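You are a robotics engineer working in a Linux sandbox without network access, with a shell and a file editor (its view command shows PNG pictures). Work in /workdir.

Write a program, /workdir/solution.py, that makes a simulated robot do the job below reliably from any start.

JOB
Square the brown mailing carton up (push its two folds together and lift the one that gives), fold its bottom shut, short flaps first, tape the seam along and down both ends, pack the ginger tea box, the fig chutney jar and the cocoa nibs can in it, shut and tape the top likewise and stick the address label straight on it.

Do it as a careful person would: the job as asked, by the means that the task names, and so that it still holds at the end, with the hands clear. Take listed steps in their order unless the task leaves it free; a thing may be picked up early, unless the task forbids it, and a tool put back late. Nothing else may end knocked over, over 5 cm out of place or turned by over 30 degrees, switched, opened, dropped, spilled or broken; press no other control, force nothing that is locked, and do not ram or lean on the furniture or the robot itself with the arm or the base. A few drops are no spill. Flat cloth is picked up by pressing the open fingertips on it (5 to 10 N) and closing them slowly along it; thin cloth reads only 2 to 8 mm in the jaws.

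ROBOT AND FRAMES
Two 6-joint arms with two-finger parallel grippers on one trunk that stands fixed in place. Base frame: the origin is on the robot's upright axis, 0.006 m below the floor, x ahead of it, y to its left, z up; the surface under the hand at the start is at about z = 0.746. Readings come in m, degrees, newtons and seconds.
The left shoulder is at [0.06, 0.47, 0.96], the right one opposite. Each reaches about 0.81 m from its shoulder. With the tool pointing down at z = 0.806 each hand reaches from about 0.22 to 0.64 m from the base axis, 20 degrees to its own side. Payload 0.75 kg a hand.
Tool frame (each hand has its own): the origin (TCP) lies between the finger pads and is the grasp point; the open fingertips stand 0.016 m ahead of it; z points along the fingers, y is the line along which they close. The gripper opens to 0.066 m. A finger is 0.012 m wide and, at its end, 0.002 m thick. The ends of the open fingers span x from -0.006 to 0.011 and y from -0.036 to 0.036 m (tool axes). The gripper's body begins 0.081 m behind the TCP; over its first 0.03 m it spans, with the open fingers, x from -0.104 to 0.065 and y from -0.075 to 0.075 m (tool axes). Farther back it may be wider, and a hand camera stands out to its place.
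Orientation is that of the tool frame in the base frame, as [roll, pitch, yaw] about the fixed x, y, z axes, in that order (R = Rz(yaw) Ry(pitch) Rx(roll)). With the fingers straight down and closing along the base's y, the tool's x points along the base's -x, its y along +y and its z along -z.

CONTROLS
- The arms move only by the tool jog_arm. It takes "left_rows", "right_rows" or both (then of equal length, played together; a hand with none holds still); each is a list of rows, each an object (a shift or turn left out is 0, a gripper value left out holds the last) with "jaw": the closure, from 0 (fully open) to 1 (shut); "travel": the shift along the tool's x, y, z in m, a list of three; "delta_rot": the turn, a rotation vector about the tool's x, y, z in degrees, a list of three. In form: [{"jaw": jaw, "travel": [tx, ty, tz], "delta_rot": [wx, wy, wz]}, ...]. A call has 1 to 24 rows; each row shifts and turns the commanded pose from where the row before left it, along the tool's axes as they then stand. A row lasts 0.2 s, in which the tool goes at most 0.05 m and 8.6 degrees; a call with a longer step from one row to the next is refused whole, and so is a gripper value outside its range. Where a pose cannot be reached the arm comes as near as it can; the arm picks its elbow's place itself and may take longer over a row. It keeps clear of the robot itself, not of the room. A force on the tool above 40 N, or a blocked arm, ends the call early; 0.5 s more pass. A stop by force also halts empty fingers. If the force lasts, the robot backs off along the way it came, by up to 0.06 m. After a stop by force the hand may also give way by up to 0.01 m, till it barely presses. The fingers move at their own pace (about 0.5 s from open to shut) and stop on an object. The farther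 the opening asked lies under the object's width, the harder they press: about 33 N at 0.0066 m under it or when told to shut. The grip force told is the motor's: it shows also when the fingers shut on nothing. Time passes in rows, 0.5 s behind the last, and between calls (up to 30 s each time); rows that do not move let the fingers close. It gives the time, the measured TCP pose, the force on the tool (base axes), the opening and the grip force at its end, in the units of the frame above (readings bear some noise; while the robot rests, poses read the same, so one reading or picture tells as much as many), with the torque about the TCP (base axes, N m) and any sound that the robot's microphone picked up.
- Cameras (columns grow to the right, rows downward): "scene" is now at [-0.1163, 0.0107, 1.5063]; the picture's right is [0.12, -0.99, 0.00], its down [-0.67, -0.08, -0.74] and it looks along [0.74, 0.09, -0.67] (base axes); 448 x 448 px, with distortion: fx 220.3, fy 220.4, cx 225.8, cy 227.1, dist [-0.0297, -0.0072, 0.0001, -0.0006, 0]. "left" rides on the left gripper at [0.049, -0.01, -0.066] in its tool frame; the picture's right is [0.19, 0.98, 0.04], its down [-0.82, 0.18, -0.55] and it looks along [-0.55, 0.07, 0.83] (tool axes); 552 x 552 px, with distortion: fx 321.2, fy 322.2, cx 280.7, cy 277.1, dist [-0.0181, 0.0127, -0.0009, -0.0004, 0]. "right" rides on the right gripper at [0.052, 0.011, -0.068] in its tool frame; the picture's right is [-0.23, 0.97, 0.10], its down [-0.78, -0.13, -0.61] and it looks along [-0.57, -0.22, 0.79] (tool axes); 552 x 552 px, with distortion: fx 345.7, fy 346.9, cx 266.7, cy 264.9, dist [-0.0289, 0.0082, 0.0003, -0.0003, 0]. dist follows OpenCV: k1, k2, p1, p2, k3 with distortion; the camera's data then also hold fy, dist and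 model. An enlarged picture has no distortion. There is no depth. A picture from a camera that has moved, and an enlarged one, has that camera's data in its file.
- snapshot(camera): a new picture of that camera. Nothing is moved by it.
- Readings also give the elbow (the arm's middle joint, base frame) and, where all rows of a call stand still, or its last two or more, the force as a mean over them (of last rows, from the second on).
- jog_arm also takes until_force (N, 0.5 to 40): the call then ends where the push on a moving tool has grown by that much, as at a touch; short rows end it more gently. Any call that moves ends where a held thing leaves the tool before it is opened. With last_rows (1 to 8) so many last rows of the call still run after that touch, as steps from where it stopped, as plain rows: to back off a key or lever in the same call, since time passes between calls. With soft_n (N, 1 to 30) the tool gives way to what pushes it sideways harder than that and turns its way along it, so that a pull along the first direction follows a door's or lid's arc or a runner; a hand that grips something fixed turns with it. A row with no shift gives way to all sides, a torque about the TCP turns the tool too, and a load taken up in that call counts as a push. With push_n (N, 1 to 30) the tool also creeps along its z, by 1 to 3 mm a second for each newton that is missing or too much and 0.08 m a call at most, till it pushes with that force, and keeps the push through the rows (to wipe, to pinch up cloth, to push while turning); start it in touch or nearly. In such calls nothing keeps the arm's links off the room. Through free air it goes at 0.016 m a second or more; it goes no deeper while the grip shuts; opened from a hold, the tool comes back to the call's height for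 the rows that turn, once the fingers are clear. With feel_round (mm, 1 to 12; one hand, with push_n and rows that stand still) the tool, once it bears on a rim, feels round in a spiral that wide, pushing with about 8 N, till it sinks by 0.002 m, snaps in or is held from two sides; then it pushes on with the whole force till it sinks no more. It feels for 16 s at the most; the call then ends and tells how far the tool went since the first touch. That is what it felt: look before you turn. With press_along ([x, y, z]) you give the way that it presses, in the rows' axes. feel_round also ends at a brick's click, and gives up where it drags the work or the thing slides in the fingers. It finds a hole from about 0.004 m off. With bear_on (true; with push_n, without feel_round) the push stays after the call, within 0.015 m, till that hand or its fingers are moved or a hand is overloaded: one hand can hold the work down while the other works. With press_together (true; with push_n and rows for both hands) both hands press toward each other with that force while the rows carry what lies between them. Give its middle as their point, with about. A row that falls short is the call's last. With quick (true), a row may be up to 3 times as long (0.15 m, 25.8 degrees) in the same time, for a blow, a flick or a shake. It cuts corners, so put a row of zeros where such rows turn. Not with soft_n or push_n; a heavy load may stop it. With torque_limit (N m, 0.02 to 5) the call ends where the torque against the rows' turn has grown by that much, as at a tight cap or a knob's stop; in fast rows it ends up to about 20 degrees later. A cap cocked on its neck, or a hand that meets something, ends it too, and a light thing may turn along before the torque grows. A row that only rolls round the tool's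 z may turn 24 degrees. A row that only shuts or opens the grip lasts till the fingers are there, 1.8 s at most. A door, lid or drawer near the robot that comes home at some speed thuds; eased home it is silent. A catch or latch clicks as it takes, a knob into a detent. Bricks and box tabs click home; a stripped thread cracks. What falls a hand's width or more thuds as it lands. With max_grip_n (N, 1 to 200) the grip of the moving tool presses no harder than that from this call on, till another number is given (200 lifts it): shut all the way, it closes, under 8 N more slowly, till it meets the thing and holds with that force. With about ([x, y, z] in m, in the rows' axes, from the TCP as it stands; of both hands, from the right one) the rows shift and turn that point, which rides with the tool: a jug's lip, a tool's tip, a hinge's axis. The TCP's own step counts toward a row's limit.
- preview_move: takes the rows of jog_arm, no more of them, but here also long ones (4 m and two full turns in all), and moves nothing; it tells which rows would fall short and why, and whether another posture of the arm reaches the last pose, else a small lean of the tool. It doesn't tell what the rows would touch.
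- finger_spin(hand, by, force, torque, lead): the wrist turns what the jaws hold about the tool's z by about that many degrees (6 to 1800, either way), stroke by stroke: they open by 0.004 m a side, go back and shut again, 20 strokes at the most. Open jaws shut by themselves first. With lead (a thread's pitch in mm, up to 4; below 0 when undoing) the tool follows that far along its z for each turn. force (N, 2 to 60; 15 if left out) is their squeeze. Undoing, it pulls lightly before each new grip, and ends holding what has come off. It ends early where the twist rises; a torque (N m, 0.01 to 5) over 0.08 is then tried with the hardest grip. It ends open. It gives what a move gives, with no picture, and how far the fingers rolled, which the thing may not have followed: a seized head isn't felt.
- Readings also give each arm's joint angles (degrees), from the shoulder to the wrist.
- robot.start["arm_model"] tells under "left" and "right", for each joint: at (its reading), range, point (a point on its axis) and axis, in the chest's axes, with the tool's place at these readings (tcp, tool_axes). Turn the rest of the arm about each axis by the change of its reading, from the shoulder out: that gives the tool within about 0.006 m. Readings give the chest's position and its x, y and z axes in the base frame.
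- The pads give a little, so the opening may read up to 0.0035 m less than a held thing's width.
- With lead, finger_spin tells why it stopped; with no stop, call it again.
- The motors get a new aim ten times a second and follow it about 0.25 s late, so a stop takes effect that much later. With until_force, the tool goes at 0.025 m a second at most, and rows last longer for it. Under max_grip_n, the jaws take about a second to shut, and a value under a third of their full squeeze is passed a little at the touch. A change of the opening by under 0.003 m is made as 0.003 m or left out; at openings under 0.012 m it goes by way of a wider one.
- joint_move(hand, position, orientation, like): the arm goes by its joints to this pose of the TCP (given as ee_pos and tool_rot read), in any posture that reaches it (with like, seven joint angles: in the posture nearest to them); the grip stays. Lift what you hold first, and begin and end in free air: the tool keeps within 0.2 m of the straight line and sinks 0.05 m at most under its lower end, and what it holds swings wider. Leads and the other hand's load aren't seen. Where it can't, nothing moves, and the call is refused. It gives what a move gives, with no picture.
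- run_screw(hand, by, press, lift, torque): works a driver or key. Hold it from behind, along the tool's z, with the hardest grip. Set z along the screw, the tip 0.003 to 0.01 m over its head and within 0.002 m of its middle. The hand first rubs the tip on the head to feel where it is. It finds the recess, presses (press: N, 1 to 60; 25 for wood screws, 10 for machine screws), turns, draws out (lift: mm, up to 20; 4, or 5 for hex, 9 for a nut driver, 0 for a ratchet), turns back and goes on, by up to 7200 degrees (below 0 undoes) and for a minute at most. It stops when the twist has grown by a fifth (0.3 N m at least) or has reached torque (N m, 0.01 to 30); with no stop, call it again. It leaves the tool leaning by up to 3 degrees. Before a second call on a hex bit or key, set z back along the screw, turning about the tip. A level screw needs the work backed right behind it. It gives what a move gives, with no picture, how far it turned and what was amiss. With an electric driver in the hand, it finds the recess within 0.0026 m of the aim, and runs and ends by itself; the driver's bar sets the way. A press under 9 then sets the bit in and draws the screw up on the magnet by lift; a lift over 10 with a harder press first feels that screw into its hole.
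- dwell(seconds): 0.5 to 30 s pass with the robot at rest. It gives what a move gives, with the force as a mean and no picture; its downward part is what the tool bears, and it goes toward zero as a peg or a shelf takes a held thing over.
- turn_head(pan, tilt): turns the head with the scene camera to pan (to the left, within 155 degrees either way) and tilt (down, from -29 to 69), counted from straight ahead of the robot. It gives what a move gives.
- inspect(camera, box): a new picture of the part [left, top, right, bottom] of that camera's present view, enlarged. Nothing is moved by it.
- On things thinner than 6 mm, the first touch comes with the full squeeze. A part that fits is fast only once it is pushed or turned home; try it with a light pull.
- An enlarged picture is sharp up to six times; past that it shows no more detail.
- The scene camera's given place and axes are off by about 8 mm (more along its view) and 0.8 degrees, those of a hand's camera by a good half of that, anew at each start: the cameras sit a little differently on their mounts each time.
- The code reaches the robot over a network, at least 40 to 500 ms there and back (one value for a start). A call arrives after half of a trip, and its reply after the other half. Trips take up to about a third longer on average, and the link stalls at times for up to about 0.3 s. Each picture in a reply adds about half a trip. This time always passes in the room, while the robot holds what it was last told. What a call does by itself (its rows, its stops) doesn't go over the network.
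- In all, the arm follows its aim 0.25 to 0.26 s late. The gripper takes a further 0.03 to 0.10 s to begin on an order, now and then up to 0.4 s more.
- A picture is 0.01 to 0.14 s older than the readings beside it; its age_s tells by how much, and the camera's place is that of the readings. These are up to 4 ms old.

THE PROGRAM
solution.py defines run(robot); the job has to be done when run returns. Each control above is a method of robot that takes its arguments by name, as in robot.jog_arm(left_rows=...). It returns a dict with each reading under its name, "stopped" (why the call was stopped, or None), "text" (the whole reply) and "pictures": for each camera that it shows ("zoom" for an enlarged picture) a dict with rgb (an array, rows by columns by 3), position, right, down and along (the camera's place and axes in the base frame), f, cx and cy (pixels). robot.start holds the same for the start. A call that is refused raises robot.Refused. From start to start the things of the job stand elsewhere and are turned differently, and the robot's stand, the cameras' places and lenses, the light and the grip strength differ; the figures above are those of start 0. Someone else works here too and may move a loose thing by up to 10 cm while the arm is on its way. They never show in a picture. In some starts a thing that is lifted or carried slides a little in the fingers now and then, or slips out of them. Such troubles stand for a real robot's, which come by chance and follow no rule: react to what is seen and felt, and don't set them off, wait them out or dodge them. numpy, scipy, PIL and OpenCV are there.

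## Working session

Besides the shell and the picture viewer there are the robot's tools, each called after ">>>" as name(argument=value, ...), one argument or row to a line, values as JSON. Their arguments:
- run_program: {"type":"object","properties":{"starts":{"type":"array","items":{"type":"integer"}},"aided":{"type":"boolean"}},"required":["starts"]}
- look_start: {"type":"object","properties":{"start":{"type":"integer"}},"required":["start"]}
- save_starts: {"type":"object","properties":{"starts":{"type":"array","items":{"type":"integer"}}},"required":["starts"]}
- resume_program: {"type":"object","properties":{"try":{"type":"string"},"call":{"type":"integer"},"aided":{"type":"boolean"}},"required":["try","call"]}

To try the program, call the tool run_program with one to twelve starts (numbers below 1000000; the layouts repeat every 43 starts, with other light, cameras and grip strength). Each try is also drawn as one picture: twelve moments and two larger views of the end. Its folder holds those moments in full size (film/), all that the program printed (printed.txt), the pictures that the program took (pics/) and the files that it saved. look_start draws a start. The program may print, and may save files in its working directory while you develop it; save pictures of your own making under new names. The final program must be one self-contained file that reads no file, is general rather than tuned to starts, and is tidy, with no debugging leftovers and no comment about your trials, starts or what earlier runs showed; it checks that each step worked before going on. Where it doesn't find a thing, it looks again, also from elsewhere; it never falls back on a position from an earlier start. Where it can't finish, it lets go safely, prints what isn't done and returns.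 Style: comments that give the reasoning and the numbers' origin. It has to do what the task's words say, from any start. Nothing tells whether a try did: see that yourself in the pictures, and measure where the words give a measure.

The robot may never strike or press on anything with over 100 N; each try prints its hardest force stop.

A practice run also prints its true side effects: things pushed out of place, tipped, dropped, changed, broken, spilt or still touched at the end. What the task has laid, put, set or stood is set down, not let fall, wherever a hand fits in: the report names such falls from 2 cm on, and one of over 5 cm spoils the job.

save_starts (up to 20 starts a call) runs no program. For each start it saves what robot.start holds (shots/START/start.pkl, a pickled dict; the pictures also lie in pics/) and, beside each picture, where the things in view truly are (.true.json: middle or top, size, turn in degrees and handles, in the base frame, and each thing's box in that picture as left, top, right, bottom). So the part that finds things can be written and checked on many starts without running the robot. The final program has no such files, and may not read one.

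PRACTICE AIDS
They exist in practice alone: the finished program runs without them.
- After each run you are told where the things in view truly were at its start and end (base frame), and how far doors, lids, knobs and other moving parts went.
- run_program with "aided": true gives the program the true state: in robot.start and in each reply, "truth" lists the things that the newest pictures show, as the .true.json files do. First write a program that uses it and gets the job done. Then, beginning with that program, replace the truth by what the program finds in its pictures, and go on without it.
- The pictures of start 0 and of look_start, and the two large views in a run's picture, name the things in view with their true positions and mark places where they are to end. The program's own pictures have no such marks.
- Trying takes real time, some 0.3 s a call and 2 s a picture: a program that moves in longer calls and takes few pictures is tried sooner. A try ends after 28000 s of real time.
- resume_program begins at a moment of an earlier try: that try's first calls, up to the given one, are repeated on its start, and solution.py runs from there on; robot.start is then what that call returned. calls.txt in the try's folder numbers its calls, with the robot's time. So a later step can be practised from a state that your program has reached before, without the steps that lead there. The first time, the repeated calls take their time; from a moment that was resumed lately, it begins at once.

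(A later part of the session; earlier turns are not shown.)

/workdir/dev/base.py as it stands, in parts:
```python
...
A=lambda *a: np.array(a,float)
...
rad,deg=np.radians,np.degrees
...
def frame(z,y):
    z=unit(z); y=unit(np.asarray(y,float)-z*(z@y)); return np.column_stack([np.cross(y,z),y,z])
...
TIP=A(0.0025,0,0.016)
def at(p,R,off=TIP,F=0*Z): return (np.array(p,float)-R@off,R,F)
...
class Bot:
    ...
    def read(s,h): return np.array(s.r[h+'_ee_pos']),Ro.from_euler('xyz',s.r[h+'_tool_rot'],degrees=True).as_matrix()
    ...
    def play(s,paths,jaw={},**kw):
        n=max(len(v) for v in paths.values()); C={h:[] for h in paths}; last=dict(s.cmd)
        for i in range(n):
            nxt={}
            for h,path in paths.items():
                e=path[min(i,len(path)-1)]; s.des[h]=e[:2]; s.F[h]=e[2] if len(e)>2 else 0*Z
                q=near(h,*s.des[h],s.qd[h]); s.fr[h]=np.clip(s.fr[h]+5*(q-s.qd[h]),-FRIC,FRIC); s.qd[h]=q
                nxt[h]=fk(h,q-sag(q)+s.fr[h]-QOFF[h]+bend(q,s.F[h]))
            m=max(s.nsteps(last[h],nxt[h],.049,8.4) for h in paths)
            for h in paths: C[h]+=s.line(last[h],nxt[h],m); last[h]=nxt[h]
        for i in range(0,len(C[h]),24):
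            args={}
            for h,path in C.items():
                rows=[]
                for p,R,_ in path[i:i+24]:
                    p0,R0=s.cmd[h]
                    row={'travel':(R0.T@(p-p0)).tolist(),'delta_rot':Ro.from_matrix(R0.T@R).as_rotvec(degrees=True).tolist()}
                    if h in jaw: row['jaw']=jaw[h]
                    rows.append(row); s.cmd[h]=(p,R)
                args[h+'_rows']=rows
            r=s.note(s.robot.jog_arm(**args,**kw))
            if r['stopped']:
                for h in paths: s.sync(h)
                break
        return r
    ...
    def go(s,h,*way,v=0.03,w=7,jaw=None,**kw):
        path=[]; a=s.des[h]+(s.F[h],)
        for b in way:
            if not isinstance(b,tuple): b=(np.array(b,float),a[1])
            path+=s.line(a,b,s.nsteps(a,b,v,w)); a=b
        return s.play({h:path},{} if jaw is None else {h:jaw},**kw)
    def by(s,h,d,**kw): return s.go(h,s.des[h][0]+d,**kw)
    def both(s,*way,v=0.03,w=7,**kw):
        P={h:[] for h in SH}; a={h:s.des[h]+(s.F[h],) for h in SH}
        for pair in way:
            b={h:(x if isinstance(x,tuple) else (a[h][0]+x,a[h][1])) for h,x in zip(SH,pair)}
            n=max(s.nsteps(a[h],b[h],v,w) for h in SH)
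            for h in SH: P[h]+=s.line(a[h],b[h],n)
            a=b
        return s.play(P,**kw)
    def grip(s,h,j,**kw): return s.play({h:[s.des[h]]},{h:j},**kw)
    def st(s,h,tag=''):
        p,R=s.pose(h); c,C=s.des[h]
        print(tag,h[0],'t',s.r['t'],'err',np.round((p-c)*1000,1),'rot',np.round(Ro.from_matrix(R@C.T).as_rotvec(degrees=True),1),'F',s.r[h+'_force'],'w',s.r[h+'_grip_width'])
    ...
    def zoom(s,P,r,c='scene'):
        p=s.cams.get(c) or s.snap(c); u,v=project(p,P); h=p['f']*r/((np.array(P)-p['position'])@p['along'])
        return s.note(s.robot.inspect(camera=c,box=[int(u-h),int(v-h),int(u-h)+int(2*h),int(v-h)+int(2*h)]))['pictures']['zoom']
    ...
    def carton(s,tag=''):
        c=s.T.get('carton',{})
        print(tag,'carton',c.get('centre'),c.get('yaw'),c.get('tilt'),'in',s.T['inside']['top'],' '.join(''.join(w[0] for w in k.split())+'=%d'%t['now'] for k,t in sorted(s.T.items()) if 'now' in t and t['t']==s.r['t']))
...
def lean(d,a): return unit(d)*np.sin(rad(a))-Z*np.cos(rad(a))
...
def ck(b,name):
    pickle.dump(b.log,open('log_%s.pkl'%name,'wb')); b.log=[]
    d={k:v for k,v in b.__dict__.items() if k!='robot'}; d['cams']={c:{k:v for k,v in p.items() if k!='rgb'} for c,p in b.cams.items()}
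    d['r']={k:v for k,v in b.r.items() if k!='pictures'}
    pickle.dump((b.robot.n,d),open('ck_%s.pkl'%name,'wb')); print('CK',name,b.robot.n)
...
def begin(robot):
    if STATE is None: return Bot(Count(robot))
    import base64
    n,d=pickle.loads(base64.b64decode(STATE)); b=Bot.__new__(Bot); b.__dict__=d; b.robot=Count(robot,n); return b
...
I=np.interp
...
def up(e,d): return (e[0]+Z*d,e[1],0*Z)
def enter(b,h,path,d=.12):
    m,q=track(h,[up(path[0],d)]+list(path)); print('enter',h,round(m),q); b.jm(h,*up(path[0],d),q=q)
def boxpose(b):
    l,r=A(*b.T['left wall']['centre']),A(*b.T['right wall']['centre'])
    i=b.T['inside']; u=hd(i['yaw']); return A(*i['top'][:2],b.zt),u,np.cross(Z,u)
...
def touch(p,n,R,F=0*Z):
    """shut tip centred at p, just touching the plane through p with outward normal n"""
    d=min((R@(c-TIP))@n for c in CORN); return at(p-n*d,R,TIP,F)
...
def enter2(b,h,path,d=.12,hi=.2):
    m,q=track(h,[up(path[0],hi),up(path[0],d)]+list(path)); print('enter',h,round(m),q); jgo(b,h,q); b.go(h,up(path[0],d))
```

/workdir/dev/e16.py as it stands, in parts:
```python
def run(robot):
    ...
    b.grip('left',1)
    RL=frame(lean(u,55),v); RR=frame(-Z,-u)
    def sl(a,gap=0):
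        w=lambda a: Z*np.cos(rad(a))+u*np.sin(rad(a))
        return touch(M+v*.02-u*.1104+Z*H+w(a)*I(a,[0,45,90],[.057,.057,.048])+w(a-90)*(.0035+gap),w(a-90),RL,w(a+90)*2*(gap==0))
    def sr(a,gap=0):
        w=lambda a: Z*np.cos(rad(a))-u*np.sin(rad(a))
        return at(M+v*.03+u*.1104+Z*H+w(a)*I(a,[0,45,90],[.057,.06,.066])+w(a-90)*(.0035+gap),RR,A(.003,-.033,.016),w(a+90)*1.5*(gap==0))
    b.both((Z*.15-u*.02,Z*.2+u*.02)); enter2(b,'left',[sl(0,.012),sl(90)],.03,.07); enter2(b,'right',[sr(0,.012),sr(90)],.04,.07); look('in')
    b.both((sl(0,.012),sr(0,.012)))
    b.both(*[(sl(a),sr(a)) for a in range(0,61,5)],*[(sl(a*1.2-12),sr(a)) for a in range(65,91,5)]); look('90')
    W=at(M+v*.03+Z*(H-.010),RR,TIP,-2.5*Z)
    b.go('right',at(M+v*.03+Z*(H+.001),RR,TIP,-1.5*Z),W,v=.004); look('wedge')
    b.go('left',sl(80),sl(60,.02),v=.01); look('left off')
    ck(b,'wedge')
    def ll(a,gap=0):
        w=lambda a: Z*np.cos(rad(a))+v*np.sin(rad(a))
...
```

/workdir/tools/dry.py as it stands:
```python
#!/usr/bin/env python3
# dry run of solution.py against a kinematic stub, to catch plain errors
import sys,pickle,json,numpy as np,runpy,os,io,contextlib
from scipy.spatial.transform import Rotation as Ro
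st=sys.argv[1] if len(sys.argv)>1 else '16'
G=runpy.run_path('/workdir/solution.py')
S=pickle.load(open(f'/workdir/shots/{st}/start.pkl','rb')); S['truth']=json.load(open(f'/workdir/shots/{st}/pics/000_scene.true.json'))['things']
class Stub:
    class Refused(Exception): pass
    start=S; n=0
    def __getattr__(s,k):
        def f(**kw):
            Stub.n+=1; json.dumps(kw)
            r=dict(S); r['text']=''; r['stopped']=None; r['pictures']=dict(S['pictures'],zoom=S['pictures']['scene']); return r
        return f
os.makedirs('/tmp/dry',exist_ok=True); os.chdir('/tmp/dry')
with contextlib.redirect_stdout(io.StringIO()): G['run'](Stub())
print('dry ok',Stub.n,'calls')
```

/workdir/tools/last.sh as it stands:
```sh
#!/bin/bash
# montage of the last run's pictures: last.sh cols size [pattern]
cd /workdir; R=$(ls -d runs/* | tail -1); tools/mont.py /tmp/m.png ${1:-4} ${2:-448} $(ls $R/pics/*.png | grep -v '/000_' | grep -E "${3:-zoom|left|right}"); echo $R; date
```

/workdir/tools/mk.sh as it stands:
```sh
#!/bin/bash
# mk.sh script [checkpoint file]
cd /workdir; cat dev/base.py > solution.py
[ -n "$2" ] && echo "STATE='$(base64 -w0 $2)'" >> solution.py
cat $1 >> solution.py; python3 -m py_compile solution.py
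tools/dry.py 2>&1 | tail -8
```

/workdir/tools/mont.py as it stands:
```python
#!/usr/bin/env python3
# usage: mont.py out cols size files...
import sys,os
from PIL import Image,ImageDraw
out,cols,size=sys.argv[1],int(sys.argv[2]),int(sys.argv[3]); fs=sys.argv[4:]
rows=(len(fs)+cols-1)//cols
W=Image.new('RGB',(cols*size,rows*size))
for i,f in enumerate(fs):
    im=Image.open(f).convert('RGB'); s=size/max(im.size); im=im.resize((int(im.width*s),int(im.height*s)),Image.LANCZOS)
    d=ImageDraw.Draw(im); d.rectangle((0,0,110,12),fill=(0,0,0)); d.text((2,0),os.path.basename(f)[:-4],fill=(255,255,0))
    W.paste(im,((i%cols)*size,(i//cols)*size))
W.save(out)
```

View /tmp/m.png

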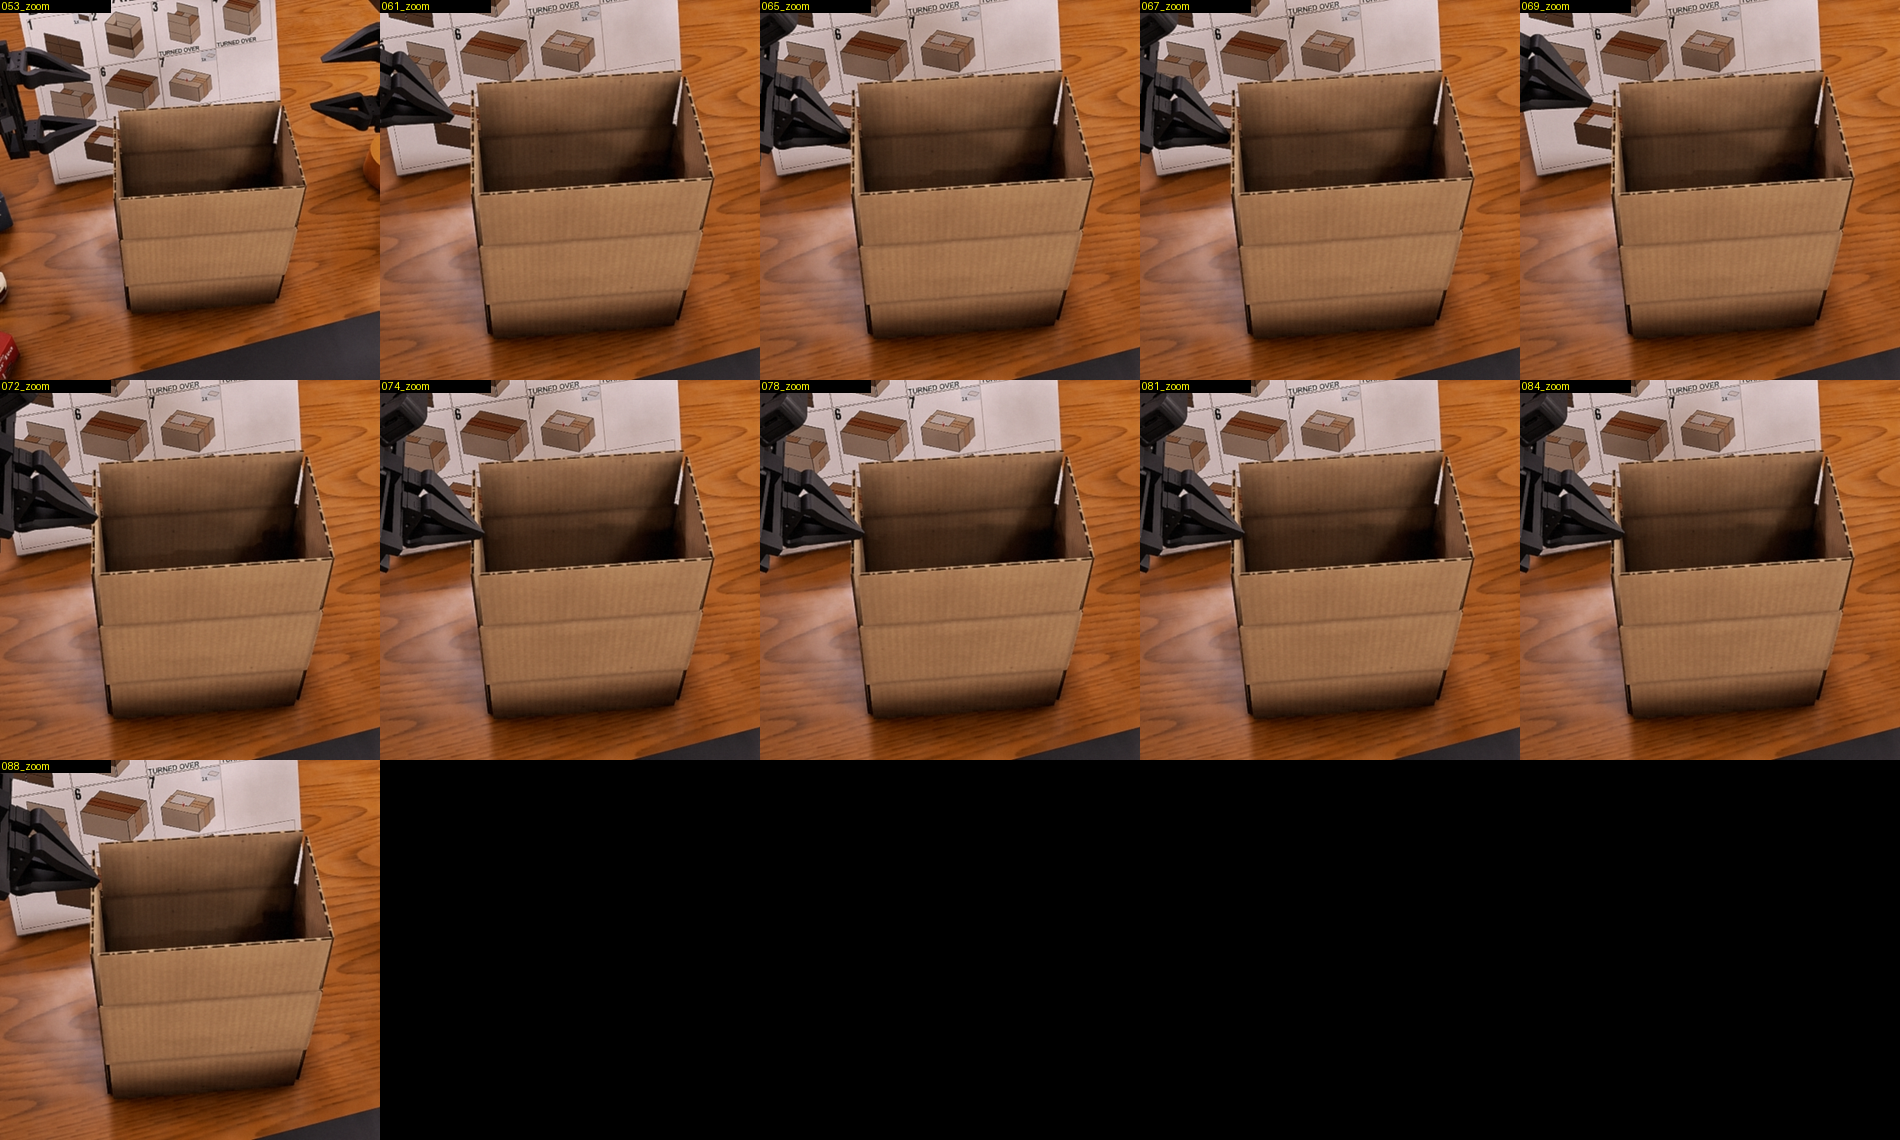

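```bash
cd /workdir && head -14 runs/033_start16/printed.txt | cut -c1-260
```

```text
   TXT right hand out of reach, approached as far as the arm can: row 7 (row 7: joint 6 at its end (1 is at the shoulder); short by 0.011 m and 0.0 degrees)
enter left 14 [-43.6725  40.6111  46.823  -49.3142  65.4123  67.6353]
jgo left [-0.   0.3 -0.3  0.   0.4 -0.1]
enter right 37 [28.039   2.24   88.7294  0.     89.0306 39.039 ]
   TXT right hand out of reach, approached as far as the arm can: row 1 (row 1: joint 6 at its end (1 is at the shoulder); short by 0.017 m and 5.0 degrees)
jgo right [ -47.   -12.6   17.7  -91.7 -188.3  134.1]
in carton [0.297, -0.183, 0.863] -101.0 90 in [0.373, -0.198, 0.908] bbf=0 bw=91 fbf=0 ftf=0 lbf=0 ltf=0 lw=88 rbf=1 rtf=0 rw=88
 l t 88.1 err [-0.2 -0.   1. ] rot [-0.  -0.3 -0.2] F [3.4, -2.2, 5.6] w 0.0
 r t 88.1 err [ -0.7 -43.9 205.4] rot [ 86.8 -15.8   2. ] F [9.0, -2.8, 4.3] w 0.0659
   TXT right hand out of reach, approached as far as the arm can: row 1 (row 1: joint 6 at its end (1 is at the shoulder); short by 0.01 m and 0.0 degrees)
90 carton [0.297, -0.184, 0.863] -101.0 90 in [0.373, -0.198, 0.908] bbf=0 bw=91 fbf=0 ftf=0 lbf=0 ltf=0 lw=88 rbf=1 rtf=0 rw=88
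 l t 90.5 err [ 9.  52.3 54.1] rot [-0.3 -0.2 -0.5] F [-11.9, 13.2, -2.0] w 0.0
 r t 90.5 err [-10.7 -83.6 299.3] rot [ 87.1 -15.9   2. ] F [-2.4, 1.2, -4.6] w 0.0659
   TXT right hand out of reach, approached as far as the arm can: row 2 (row 2: joint 6 at its end (1 is at the shoulder); short by 0.005 m and 0.0 degrees)
```

```bash
cd /workdir && python3 - <<'EOF'
s=open('dev/e16.py').read()
s=s.replace("b.both((Z*.15-u*.02,Z*.2+u*.02)); enter2(b,'left',[sl(0,.012),sl(90)],.03,.07); enter2(b,'right',[sr(0,.012),sr(90)],.04,.07);","b.by('left',-u*.03+Z*.03); enter2(b,'left',[sl(0,.012),sl(90)],.03,.07); enter(b,'right',[sr(0,.08),sr(90)],.16); b.go('right',up(sr(0,.012),.04));")
open('dev/e16.py','w').write(s)
s=open('dev/base.py').read()
s=s.replace("""            if r['stopped']:
""","""            if 'out of reach' in r['text']: raise RuntimeError('out of reach')
            if r['stopped']:
""")
open('dev/base.py','w').write(s)
EOF
tools/mk.sh dev/e16.py runs/019_start16/ck_stood.pkl
```

```text
dry ok 29 calls
```

>>> resume_program(
  try="019_start16",
  call=37,
  aided=true,
)

```text
start 16: the program ran to its end; ended at 126 s after 29 calls; force stops 0; side effects: none; picture: runs/034_start16/film.png
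truly, at the start (base frame, m): brown mailing carton middle [0.44, -0.133, 0.739], turned -101.0 degrees; ginger tea box middle [0.271, 0.129, 0.766], turned -34.0 degrees; brown mailing carton inside top [0.396, -0.124, 0.815], turned -101.0 degrees; fig chutney jar middle [0.41, 0.119, 0.77], turned -80.0 degrees; cocoa nibs can middle [0.339, 0.207, 0.77], turned -114.0 degrees; address label middle [0.537, 0.135, 0.812], turned -70.0 degrees; brown mailing carton front bottom flap middle [0.352, -0.116, 0.739], turned to 0.0 degrees (shut 90.0, open 0.0); brown mailing carton back bottom flap middle [0.324, -0.263, 0.748], turned to 0.0 degrees (shut 90.0, open 0.0); brown mailing carton back wall middle [0.412, -0.28, 0.748], turned to 178.0 degrees (shut 90.0, open 0.0); brown mailing carton left bottom flap middle [0.363, -0.082, 0.745], turned to 0.0 degrees (shut 90.0, open 0.0); brown mailing carton left wall middle [0.446, -0.098, 0.745], turned to 2.0 degrees (shut 90.0, open 0.0); brown mailing carton front top flap middle [0.527, -0.149, 0.739], turned to 0.0 degrees (shut 90.0, open 0.0); brown mailing carton back top flap middle [0.499, -0.296, 0.748], turned to 0.0 degrees (shut 90.0, open 0.0); brown mailing carton left top flap middle [0.53, -0.114, 0.745], turned to 0.0 degrees (shut 90.0, open 0.0); label feeder middle [0.561, 0.144, 0.774], turned -70.0 degrees; carton leaflet middle [0.695, -0.222, 0.87], turned -92.0 degrees
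truly, at the end (base frame, m): brown mailing carton middle [0.338, -0.175, 0.863], turned -108.0 degrees; ginger tea box middle [0.271, 0.129, 0.766], turned -34.0 degrees; brown mailing carton inside top [0.41, -0.199, 0.908], turned -108.0 degrees; fig chutney jar middle [0.41, 0.119, 0.77], turned -80.0 degrees; cocoa nibs can middle [0.339, 0.207, 0.77], turned -114.0 degrees; address label middle [0.537, 0.135, 0.812], turned -70.0 degrees; brown mailing carton front bottom flap middle [0.338, -0.175, 0.952], turned to 1.0 degrees (shut 90.0, open 0.0); brown mailing carton left bottom flap middle [0.436, -0.121, 0.935], turned to 49.0 degrees (shut 90.0, open 0.0); brown mailing carton back bottom flap middle [0.483, -0.225, 0.952], turned to 0.0 degrees (shut 90.0, open 0.0); brown mailing carton right bottom flap middle [0.386, -0.275, 0.929], turned to 59.5 degrees (shut 90.0, open 0.0); brown mailing carton left wall middle [0.446, -0.094, 0.863], turned to 89.2 degrees (shut 90.0, open 0.0); brown mailing carton back wall middle [0.483, -0.225, 0.863], turned to 90.8 degrees (shut 90.0, open 0.0); brown mailing carton right wall middle [0.375, -0.306, 0.863], turned to 89.2 degrees (shut 90.0, open 0.0); brown mailing carton front top flap middle [0.337, -0.175, 0.775], turned to -0.6 degrees (shut 90.0, open 0.0); brown mailing carton left top flap middle [0.446, -0.094, 0.778], turned to 0.0 degrees (shut 90.0, open 0.0); brown mailing carton back top flap middle [0.48, -0.224, 0.775], turned to 4.7 degrees (shut 90.0, open 0.0)
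truly, parts that move: brown mailing carton front bottom flap turns from 90 (shut) to 0 (open) degrees: 0 at the start, 0 to 7 on the way, 1 at the end; brown mailing carton back bottom flap turns from 90 (shut) to 0 (open) degrees: 0 at the start, 0 to 0 on the way, 0 at the end; brown mailing carton back wall turns from 90 (shut) to 0 (open) degrees: 178 at the start, 87.5 to 178 on the way, 90.8 at the end; brown mailing carton left bottom flap turns from 90 (shut) to 0 (open) degrees: 0 at the start, 0 to 90 on the way, 49 at the end; brown mailing carton left wall turns from 90 (shut) to 0 (open) degrees: 2 at the start, 2 to 92.5 on the way, 89.2 at the end; brown mailing carton front top flap turns from 90 (shut) to 0 (open) degrees: 0 at the start, -9.7 to 2.1 on the way, -0.6 at the end; brown mailing carton back top flap turns from 90 (shut) to 0 (open) degrees: 0 at the start, 0 to 4.7 on the way, 4.7 at the end; brown mailing carton left top flap turns from 90 (shut) to 0 (open) degrees: 0 at the start, 0 to 0 on the way, 0 at the end
0. ] F [3.1, -2.7, 7.1] w 0.0
 r t 95.9 err [ 1.5 -1.7  1.2] rot [-0.  -0.1  0. ] F [3.3, -0.2, 7.2] w 0.0659
wedge carton [0.299, -0.173, 0.863] -100.0 90 in [0.375, -0.186, 0.908] bbf=0 bw=91 fbf=0 ftf=1 lbf=90 ltf=0 lw=88 rbf=100 rtf=0 rw=88
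 l t 98.2 err [-0.1 -0.7  2.8] rot [-0.4 -0.1 -0. ] F [3.6, -1.9, 6.4] w 0.0
 r t 98.2 err [ 1.2 -1.6 -0.2] rot [-0.1  0.  -0.2] F [3.0, 0.9, 7.4] w 0.0659
left off carton [0.299, -0.173, 0.863] -100.0 90 in [0.375, -0.186, 0.908] bbf=0 bw=91 fbf=0 ftf=1 lbf=75 ltf=0 lw=88 rbf=100 rtf=0 rw=88
 l t 100.5 err [ 0.6 -0.3 -8.3] rot [ 0.9  0.5 -0.2] F [8.1, -8.4, -3.8] w 0.0
 r t 100.5 err [ 1.4 -1.4 -0.2] rot [-0.1 -0.1 -0.2] F [3.7, 1.1, 8.3] w 0.0659
CK wedge 51
near45 carton [0.332, -0.174, 0.863] -111.0 90 in [0.404, -0.201, 0.908] bbf=0 bw=87 fbf=7 ftf=-3 lbf=49 ltf=0 lw=92 rbf=100 rtf=0 rw=92
 l t 105.8 err [ 0.7 -1.6 17.5] rot [-1.4 -1.  -0.1] F [-9.5, 9.7, 9.2] w 0.0
 r t 105.8 err [ 4.4 -3.7 -0.9] rot [-0.2 -0.4 -0.8] F [2.3, -2.4, 6.4] w 0.0655
near90 carton [0.343, -0.179, 0.863] -111.0 91 in [0.415, -0.207, 0.907] bbf=0 bw=87 fbf=7 ftf=-8 lbf=49 ltf=0 lw=92 rbf=100 rtf=0 rw=92
 l t 108.9 err [-3.5 -4.7 52.8] rot [-4.3 -2.4 -0.7] F [-4.8, 7.4, 28.9] w 0.0
 r t 108.9 err [ 6.6 -7.1 -2.2] rot [-0.4 -0.4 -1.6] F [8.1, -3.0, 5.5] w 0.0655
right off carton [0.344, -0.179, 0.862] -111.0 91 in [0.416, -0.207, 0.906] bbf=0 bw=87 fbf=6 ftf=-9 lbf=49 ltf=0 lw=92 rbf=100 rtf=0 rw=92
 l t 112.3 err [-2.  -5.4 52.3] rot [-4.6 -3.3 -0.8] F [-4.7, 3.0, 26.2] w 0.0
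 r t 112.3 err [-0.5  0.8 -2.7] rot [ 0.   0.1 -0.4] F [-1.3, -1.0, -7.0] w 0.0398
far45 carton [0.344, -0.179, 0.862] -111.0 91 in [0.416, -0.207, 0.906] bbf=0 bw=87 fbf=6 ftf=-9 lbf=49 ltf=0 lw=92 rbf=100 rtf=0 rw=92
 l t 117.9 err [-1.7 -5.6 52.6] rot [-4.7 -3.4 -0.8] F [-4.4, 3.1, 27.5] w 0.0
 r t 117.9 err [-2.1  2.  -4.1] rot [-0.2  0.7  0.6] F [13.1, 8.4, 1.7] w 0.0
far90 carton [0.344, -0.179, 0.862] -111.0 91 in [0.416, -0.207, 0.906] bbf=0 bw=87 fbf=6 ftf=-9 lbf=49 ltf=0 lw=92 rbf=100 rtf=0 rw=92
 l t 121.0 err [-1.7 -5.6 52.6] rot [-4.7 -3.4 -0.8] F [-4.0, 3.5, 26.9] w 0.0
 r t 121.0 err [ 0.1  1.3 -2.3] rot [-0.2  0.4  0.4] F [1.8, 2.6, 4.4] w 0.0
CK shut 63
rel carton [0.338, -0.175, 0.863] -108.0 90 in [0.41, -0.199, 0.908] bbf=0 bw=90 fbf=1 ftf=0 lbf=49 ltf=0 lw=89 rbf=59 rtf=0 rw=89
 l t 125.0 err [ 2.1 -0.3 -5.1] rot [0.2 0.  0. ] F [-0.2, -0.1, -5.5] w 0.0
 r t 125.0 err [-0.1 -0.5 -1.1] rot [0.1 0.2 0.2] F [-13.6, -8.8, -7.8] w 0.0
CK folded 66
```

```bash
cd /workdir && tools/last.sh 5 380 zoom
```

```text
runs/034_start16
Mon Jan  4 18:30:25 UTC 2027
```

View /tmp/m.png

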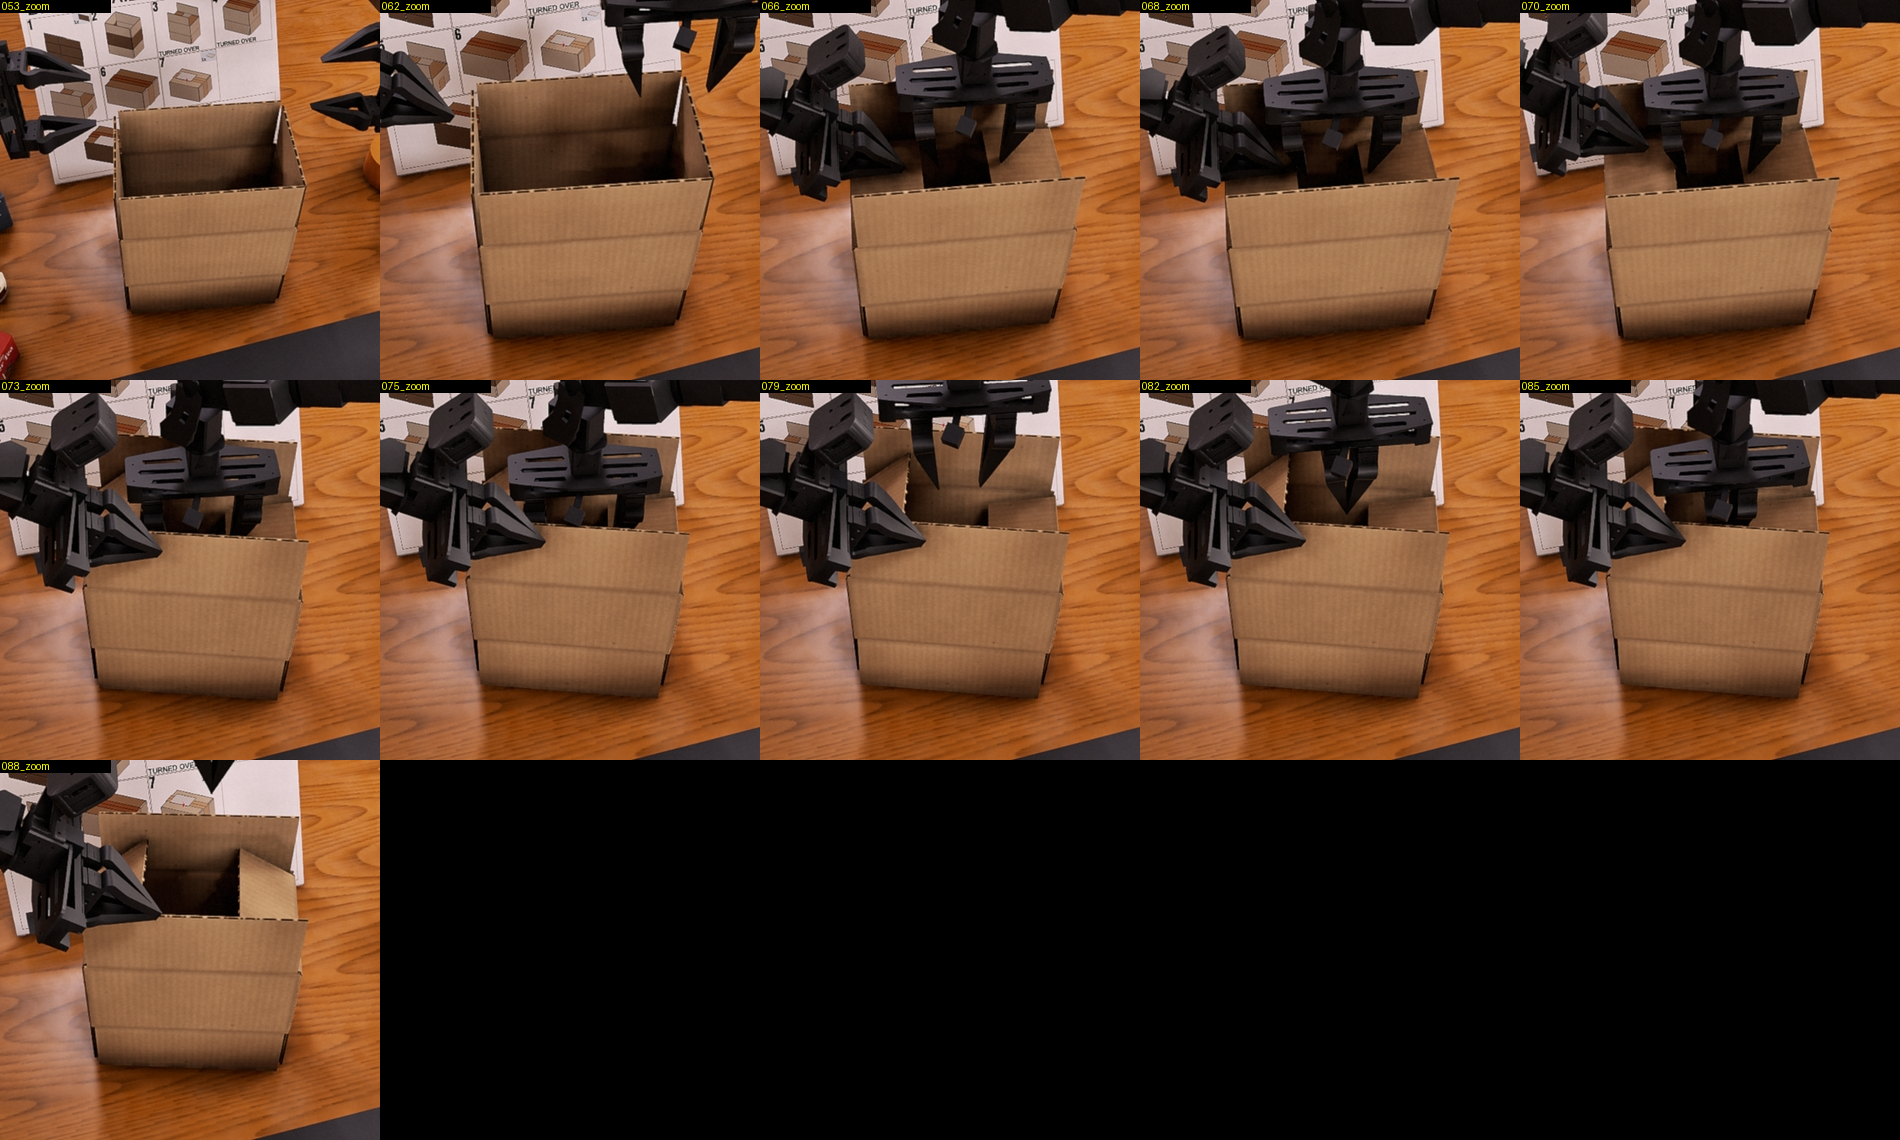

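```bash
cd /workdir && cat > dev/e16.py <<'EOF'
def run(robot):
    b=begin(robot); zt=b.zt
    M,u,v=boxpose(b); M0=M.copy()
    def look(tag): b.zoom(M0+Z*.17,.2); b.carton(tag); b.st('left'); b.st('right')
    H=.1255+.047
    RL=frame(lean(u,48),-Z); RR=frame(-Z,-u)
    def sl(a,gap=0):
        w=lambda a: Z*np.cos(rad(a))+u*np.sin(rad(a))
        return at(M+v*.02-u*.1104+Z*H+w(a)*I(a,[0,45,90],[.05,.046,.040])+w(a-90)*(.0035+gap),RL,A(.003,-.033,.016),w(a+90)*2*(gap==0))
    def sr(a,gap=0):
        w=lambda a: Z*np.cos(rad(a))-u*np.sin(rad(a))
        return at(M+v*.038+u*.1104+Z*H+w(a)*I(a,[0,45,90],[.06,.062,.066])+w(a-90)*(.0035+gap),RR,A(.003,-.033,.016),w(a+90)*1.5*(gap==0))
    b.by('left',-u*.05+Z*.03); enter2(b,'left',[sl(0,.012),sl(90)],.03,.07); enter(b,'right',[sr(0,.08),sr(90)],.16); b.go('right',up(sr(0,.012),.04)); look('in')
    b.both((sl(0,.012),sr(0,.012)))
    b.both(*[(sl(a),sr(a)) for a in range(0,91,5)]); look('90')
    W=at(M+v*.038+Z*(H-.016),RR,TIP,-2.5*Z)
    b.go('right',at(M+v*.038+Z*(H+.001),RR,TIP,-1.5*Z-u*2),W,v=.004); look('wedge')
    b.go('left',sl(80),sl(60,.02),v=.01); look('left off')
    ck(b,'wedge')
    if b.T['left bottom flap']['now']<80: return
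    def ll(a,gap=0):
        w=lambda a: Z*np.cos(rad(a))+v*np.sin(rad(a))
        return touch(M-u*.05-v*.0752+Z*(H+.0035)+w(a)*I(a,[0,45,90],[.057,.055,.048])+w(a-90)*(.0035+gap+I(a,[0,25],[.006,0])),w(a-90),RL,w(a+90)*3*(gap==0))
    b.go('left',up(sl(0,.02),.04),up(ll(0,.015),.04),jaw=1); b.go('left',ll(0,.015),*[ll(a) for a in range(0,46,5)]); look('near45')
    b.go('left',*[ll(a) for a in range(45,91,5)]); look('near90')
    b.grip('right',.4); b.by('right',Z*.11); look('right off')
    b.grip('right',1)
    M,u,v=boxpose(b)
    def lr(a,gap=0):
        w=lambda a: Z*np.cos(rad(a))-v*np.sin(rad(a))
        return touch(M+u*.0+v*.0752+Z*(H+.0035)+w(a)*I(a,[0,45,90],[.057,.055,.048])+w(a-90)*(.0035+gap+I(a,[0,20],[.005,0])),w(a-90),RR,w(a+90)*3*(gap==0))
    RR=frame(lean(-u,25),-u)
    b.go('right',up(lr(0,.015),.035),lr(0,.015),*[lr(a) for a in range(0,46,5)]); look('far45')
    b.go('right',*[lr(a) for a in range(45,91,5)]); look('far90')
    ck(b,'shut')
    b.both(*[(ll(a),lr(a)) for a in range(90,29,-10)]); b.both((Z*.05,Z*.1)); look('rel')
    ck(b,'folded')
EOF
sed -i 's/^    if b.T\[.left bottom flap.\]\[.now.\]<80: return/    if 5<b.T["left bottom flap"]["now"]<80: return/' dev/e16.py
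tools/mk.sh dev/e16.py runs/019_start16/ck_stood.pkl
```

```text
dry ok 29 calls
```

>>> resume_program(
  try="019_start16",
  call=37,
  aided=true,
)

```text
start 16: the program ran to its end; ended at 126 s after 29 calls; force stops 0; side effects: none; picture: runs/035_start16/film.png
truly, at the start (base frame, m): brown mailing carton middle [0.44, -0.133, 0.739], turned -101.0 degrees; ginger tea box middle [0.271, 0.129, 0.766], turned -34.0 degrees; brown mailing carton inside top [0.396, -0.124, 0.815], turned -101.0 degrees; fig chutney jar middle [0.41, 0.119, 0.77], turned -80.0 degrees; cocoa nibs can middle [0.339, 0.207, 0.77], turned -114.0 degrees; address label middle [0.537, 0.135, 0.812], turned -70.0 degrees; brown mailing carton front bottom flap middle [0.352, -0.116, 0.739], turned to 0.0 degrees (shut 90.0, open 0.0); brown mailing carton back bottom flap middle [0.324, -0.263, 0.748], turned to 0.0 degrees (shut 90.0, open 0.0); brown mailing carton back wall middle [0.412, -0.28, 0.748], turned to 178.0 degrees (shut 90.0, open 0.0); brown mailing carton left bottom flap middle [0.363, -0.082, 0.745], turned to 0.0 degrees (shut 90.0, open 0.0); brown mailing carton left wall middle [0.446, -0.098, 0.745], turned to 2.0 degrees (shut 90.0, open 0.0); brown mailing carton front top flap middle [0.527, -0.149, 0.739], turned to 0.0 degrees (shut 90.0, open 0.0); brown mailing carton back top flap middle [0.499, -0.296, 0.748], turned to 0.0 degrees (shut 90.0, open 0.0); brown mailing carton left top flap middle [0.53, -0.114, 0.745], turned to 0.0 degrees (shut 90.0, open 0.0); label feeder middle [0.561, 0.144, 0.774], turned -70.0 degrees; carton leaflet middle [0.695, -0.222, 0.87], turned -92.0 degrees
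truly, at the end (base frame, m): brown mailing carton middle [0.233, -0.139, 0.863], turned -113.0 degrees; ginger tea box middle [0.271, 0.129, 0.766], turned -34.0 degrees; fig chutney jar middle [0.41, 0.119, 0.77], turned -80.0 degrees; cocoa nibs can middle [0.339, 0.207, 0.77], turned -114.0 degrees; address label middle [0.537, 0.135, 0.812], turned -70.0 degrees; brown mailing carton back bottom flap middle [0.374, -0.197, 0.952], turned to 1.4 degrees (shut 90.0, open 0.0); brown mailing carton left bottom flap middle [0.333, -0.1, 0.913], turned to 86.1 degrees (shut 90.0, open 0.0); brown mailing carton front bottom flap middle [0.259, -0.15, 0.94], turned to 47.1 degrees (shut 90.0, open 0.0); brown mailing carton left wall middle [0.347, -0.065, 0.863], turned to 90.5 degrees (shut 90.0, open 0.0); brown mailing carton right bottom flap middle [0.275, -0.236, 0.912], turned to 87.2 degrees (shut 90.0, open 0.0); brown mailing carton back wall middle [0.375, -0.197, 0.863], turned to 89.5 degrees (shut 90.0, open 0.0); brown mailing carton right wall middle [0.261, -0.271, 0.863], turned to 90.5 degrees (shut 90.0, open 0.0); brown mailing carton left top flap middle [0.347, -0.065, 0.778], turned to -0.0 degrees (shut 90.0, open 0.0); brown mailing carton back top flap middle [0.375, -0.197, 0.775], turned to -0.4 degrees (shut 90.0, open 0.0); brown mailing carton front top flap middle [0.234, -0.14, 0.775], turned to 1.9 degrees (shut 90.0, open 0.0); carton leaflet middle [0.695, -0.222, 0.87], turned -92.0 degrees
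truly, parts that move: brown mailing carton front bottom flap turns from 90 (shut) to 0 (open) degrees: 0 at the start, 0 to 84.3 on the way, 47.1 at the end; brown mailing carton back bottom flap turns from 90 (shut) to 0 (open) degrees: 0 at the start, 0 to 5.3 on the way, 1.4 at the end; brown mailing carton back wall turns from 90 (shut) to 0 (open) degrees: 178 at the start, 88.9 to 178 on the way, 89.5 at the end; brown mailing carton left bottom flap turns from 90 (shut) to 0 (open) degrees: 0 at the start, 0 to 89.7 on the way, 86.1 at the end; brown mailing carton left wall turns from 90 (shut) to 0 (open) degrees: 2 at the start, 2 to 91.1 on the way, 90.5 at the end; brown mailing carton front top flap turns from 90 (shut) to 0 (open) degrees: 0 at the start, 0 to 2.8 on the way, 1.9 at the end; brown mailing carton back top flap turns from 90 (shut) to 0 (open) degrees: 0 at the start, -0.4 to 0 on the way, -0.4 at the end; brown mailing carton left top flap turns from 90 (shut) to 0 (open) degrees: 0 at the start, 0 to 0 on the way, -0 at the end
0.4  0.4] F [4.8, -3.1, 8.8] w 0.0659
 r t 95.3 err [ 1.9 -2.8  1.4] rot [-0.2 -0.3  0.1] F [3.2, -0.8, 7.8] w 0.0659
wedge carton [0.299, -0.181, 0.865] -99.0 90 in [0.375, -0.193, 0.91] bbf=0 bw=90 fbf=0 ftf=1 lbf=89 ltf=0 lw=89 rbf=105 rtf=0 rw=89
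 l t 98.0 err [ 6.1  3.5 -0.7] rot [-0.  -0.4  0.4] F [2.4, 0.7, 4.7] w 0.0659
 r t 98.0 err [ 1.7 -4.2  1. ] rot [-0.4  0.1  0.1] F [1.5, -3.9, 9.8] w 0.0651
left off carton [0.299, -0.179, 0.863] -99.0 90 in [0.374, -0.191, 0.908] bbf=0 bw=90 fbf=0 ftf=1 lbf=89 ltf=0 lw=89 rbf=105 rtf=0 rw=89
 l t 100.0 err [ 1. -0. -7.] rot [0.7 0.5 0. ] F [15.0, -17.0, -1.9] w 0.0659
 r t 100.0 err [ 1.5 -2.5 -0.5] rot [-0.2  0.1  0. ] F [2.1, -2.0, 7.0] w 0.0651
CK wedge 50
near45 carton [0.302, -0.177, 0.863] -100.0 90 in [0.378, -0.19, 0.908] bbf=0 bw=90 fbf=41 ftf=0 lbf=88 ltf=0 lw=89 rbf=105 rtf=0 rw=89
 l t 106.4 err [-0.  -0.5  3.5] rot [-0.5 -0.4  0.3] F [-14.9, 16.4, 0.6] w 0.0
 r t 106.4 err [ 2.5 -2.2 -0.5] rot [-0.1 -0.2 -0.2] F [2.2, -2.3, 6.6] w 0.0655
near90 carton [0.302, -0.176, 0.863] -100.0 90 in [0.377, -0.19, 0.908] bbf=0 bw=90 fbf=82 ftf=1 lbf=89 ltf=0 lw=89 rbf=106 rtf=0 rw=89
 l t 109.6 err [ 1.9 -0.3  6.4] rot [-0.6 -0.3  0.1] F [-1.1, 1.3, 8.8] w 0.0
 r t 109.6 err [ 2.5 -2.2 -1.3] rot [-0.1 -0.1 -0.2] F [1.6, -1.2, 4.6] w 0.0655
right off carton [0.301, -0.176, 0.863] -100.0 90 in [0.376, -0.19, 0.908] bbf=0 bw=90 fbf=84 ftf=1 lbf=89 ltf=0 lw=89 rbf=89 rtf=0 rw=89
 l t 113.0 err [ 1.7 -0.3  3.1] rot [-0.4 -0.   0.1] F [-6.6, 5.4, 5.5] w 0.0
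 r t 113.0 err [-1.   1.2 -3.3] rot [ 0.   0.1 -0. ] F [-0.2, -1.1, -6.6] w 0.0398
far45 carton [0.25, -0.152, 0.863] -109.0 90 in [0.322, -0.176, 0.908] bbf=1 bw=88 fbf=75 ftf=2 lbf=88 ltf=0 lw=91 rbf=89 rtf=0 rw=91
 l t 118.5 err [ 1.3  0.5 -2.1] rot [ 0.2  0.1 -0. ] F [-1.5, 2.7, 3.3] w 0.0
 r t 118.5 err [-2.8  0.8 -1.2] rot [-0.1  0.9  0.3] F [12.0, 5.1, 2.3] w 0.0
far90 carton [0.234, -0.142, 0.863] -112.0 90 in [0.305, -0.171, 0.908] bbf=5 bw=89 fbf=49 ftf=2 lbf=87 ltf=0 lw=90 rbf=87 rtf=0 rw=90
 l t 121.6 err [ 1.4  0.7 -3.5] rot [ 0.3  0.1 -0.1] F [-2.4, 2.5, 3.3] w 0.0
 r t 121.6 err [ 0.6 -0.3 -1.3] rot [-0.1  0.2  0.1] F [2.7, 1.0, 7.6] w 0.0
CK shut 63
rel carton [0.233, -0.139, 0.863] -113.0 90 in [0.304, -0.169, 0.908] bbf=1 bw=89 fbf=47 ftf=1 lbf=86 ltf=0 lw=90 rbf=87 rtf=0 rw=90
 l t 125.7 err [ 2.7 -0.2 -7.3] rot [0.4 0.3 0.4] F [1.6, -0.6, -6.3] w 0.0
 r t 125.7 err [ 0.8 -1.  -2. ] rot [-0.3  0.  -0. ] F [0.1, 0.4, -7.4] w 0.0
CK folded 66
```

```bash
cd /workdir && tools/last.sh 5 380 '0(6|7|8|9)._zoom'; head -12 runs/035*/printed.txt
```

```text
runs/035_start16
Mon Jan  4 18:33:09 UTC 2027
enter left 16 [-43.1477  40.6448  49.2366 -43.2038  66.7936 -22.8962]
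jgo left [ 0.   0.1 -0.4 -0.1  0.  -0.1]
enter right 20 [ 18.2297  -1.5344  75.2986   0.     106.2357  29.2297]
in carton [0.297, -0.183, 0.863] -101.0 90 in [0.373, -0.198, 0.908] bbf=0 bw=91 fbf=0 ftf=0 lbf=0 ltf=0 lw=88 rbf=1 rtf=0 rw=88
 l t 89.1 err [0.4 0.5 1.5] rot [-0.  -0.2 -0.1] F [4.0, -2.0, 4.0] w 0.0659
 r t 89.1 err [0.3 1.8 0.2] rot [ 0.1 -0.2 -0. ] F [2.5, 0.8, 5.4] w 0.0659
90 carton [0.297, -0.184, 0.863] -99.0 90 in [0.373, -0.196, 0.908] bbf=0 bw=90 fbf=0 ftf=2 lbf=74 ltf=0 lw=89 rbf=88 rtf=0 rw=89
 l t 95.3 err [4.3 0.7 9.5] rot [-0.9 -0.4  0.4] F [4.8, -3.1, 8.8] w 0.0659
 r t 95.3 err [ 1.9 -2.8  1.4] rot [-0.2 -0.3  0.1] F [3.2, -0.8, 7.8] w 0.0659
wedge carton [0.299, -0.181, 0.865] -99.0 90 in [0.375, -0.193, 0.91] bbf=0 bw=90 fbf=0 ftf=1 lbf=89 ltf=0 lw=89 rbf=105 rtf=0 rw=89
 l t 98.0 err [ 6.1  3.5 -0.7] rot [-0.  -0.4  0.4] F [2.4, 0.7, 4.7] w 0.0659
 r t 98.0 err [ 1.7 -4.2  1. ] rot [-0.4  0.1  0.1] F [1.5, -3.9, 9.8] w 0.0651
```

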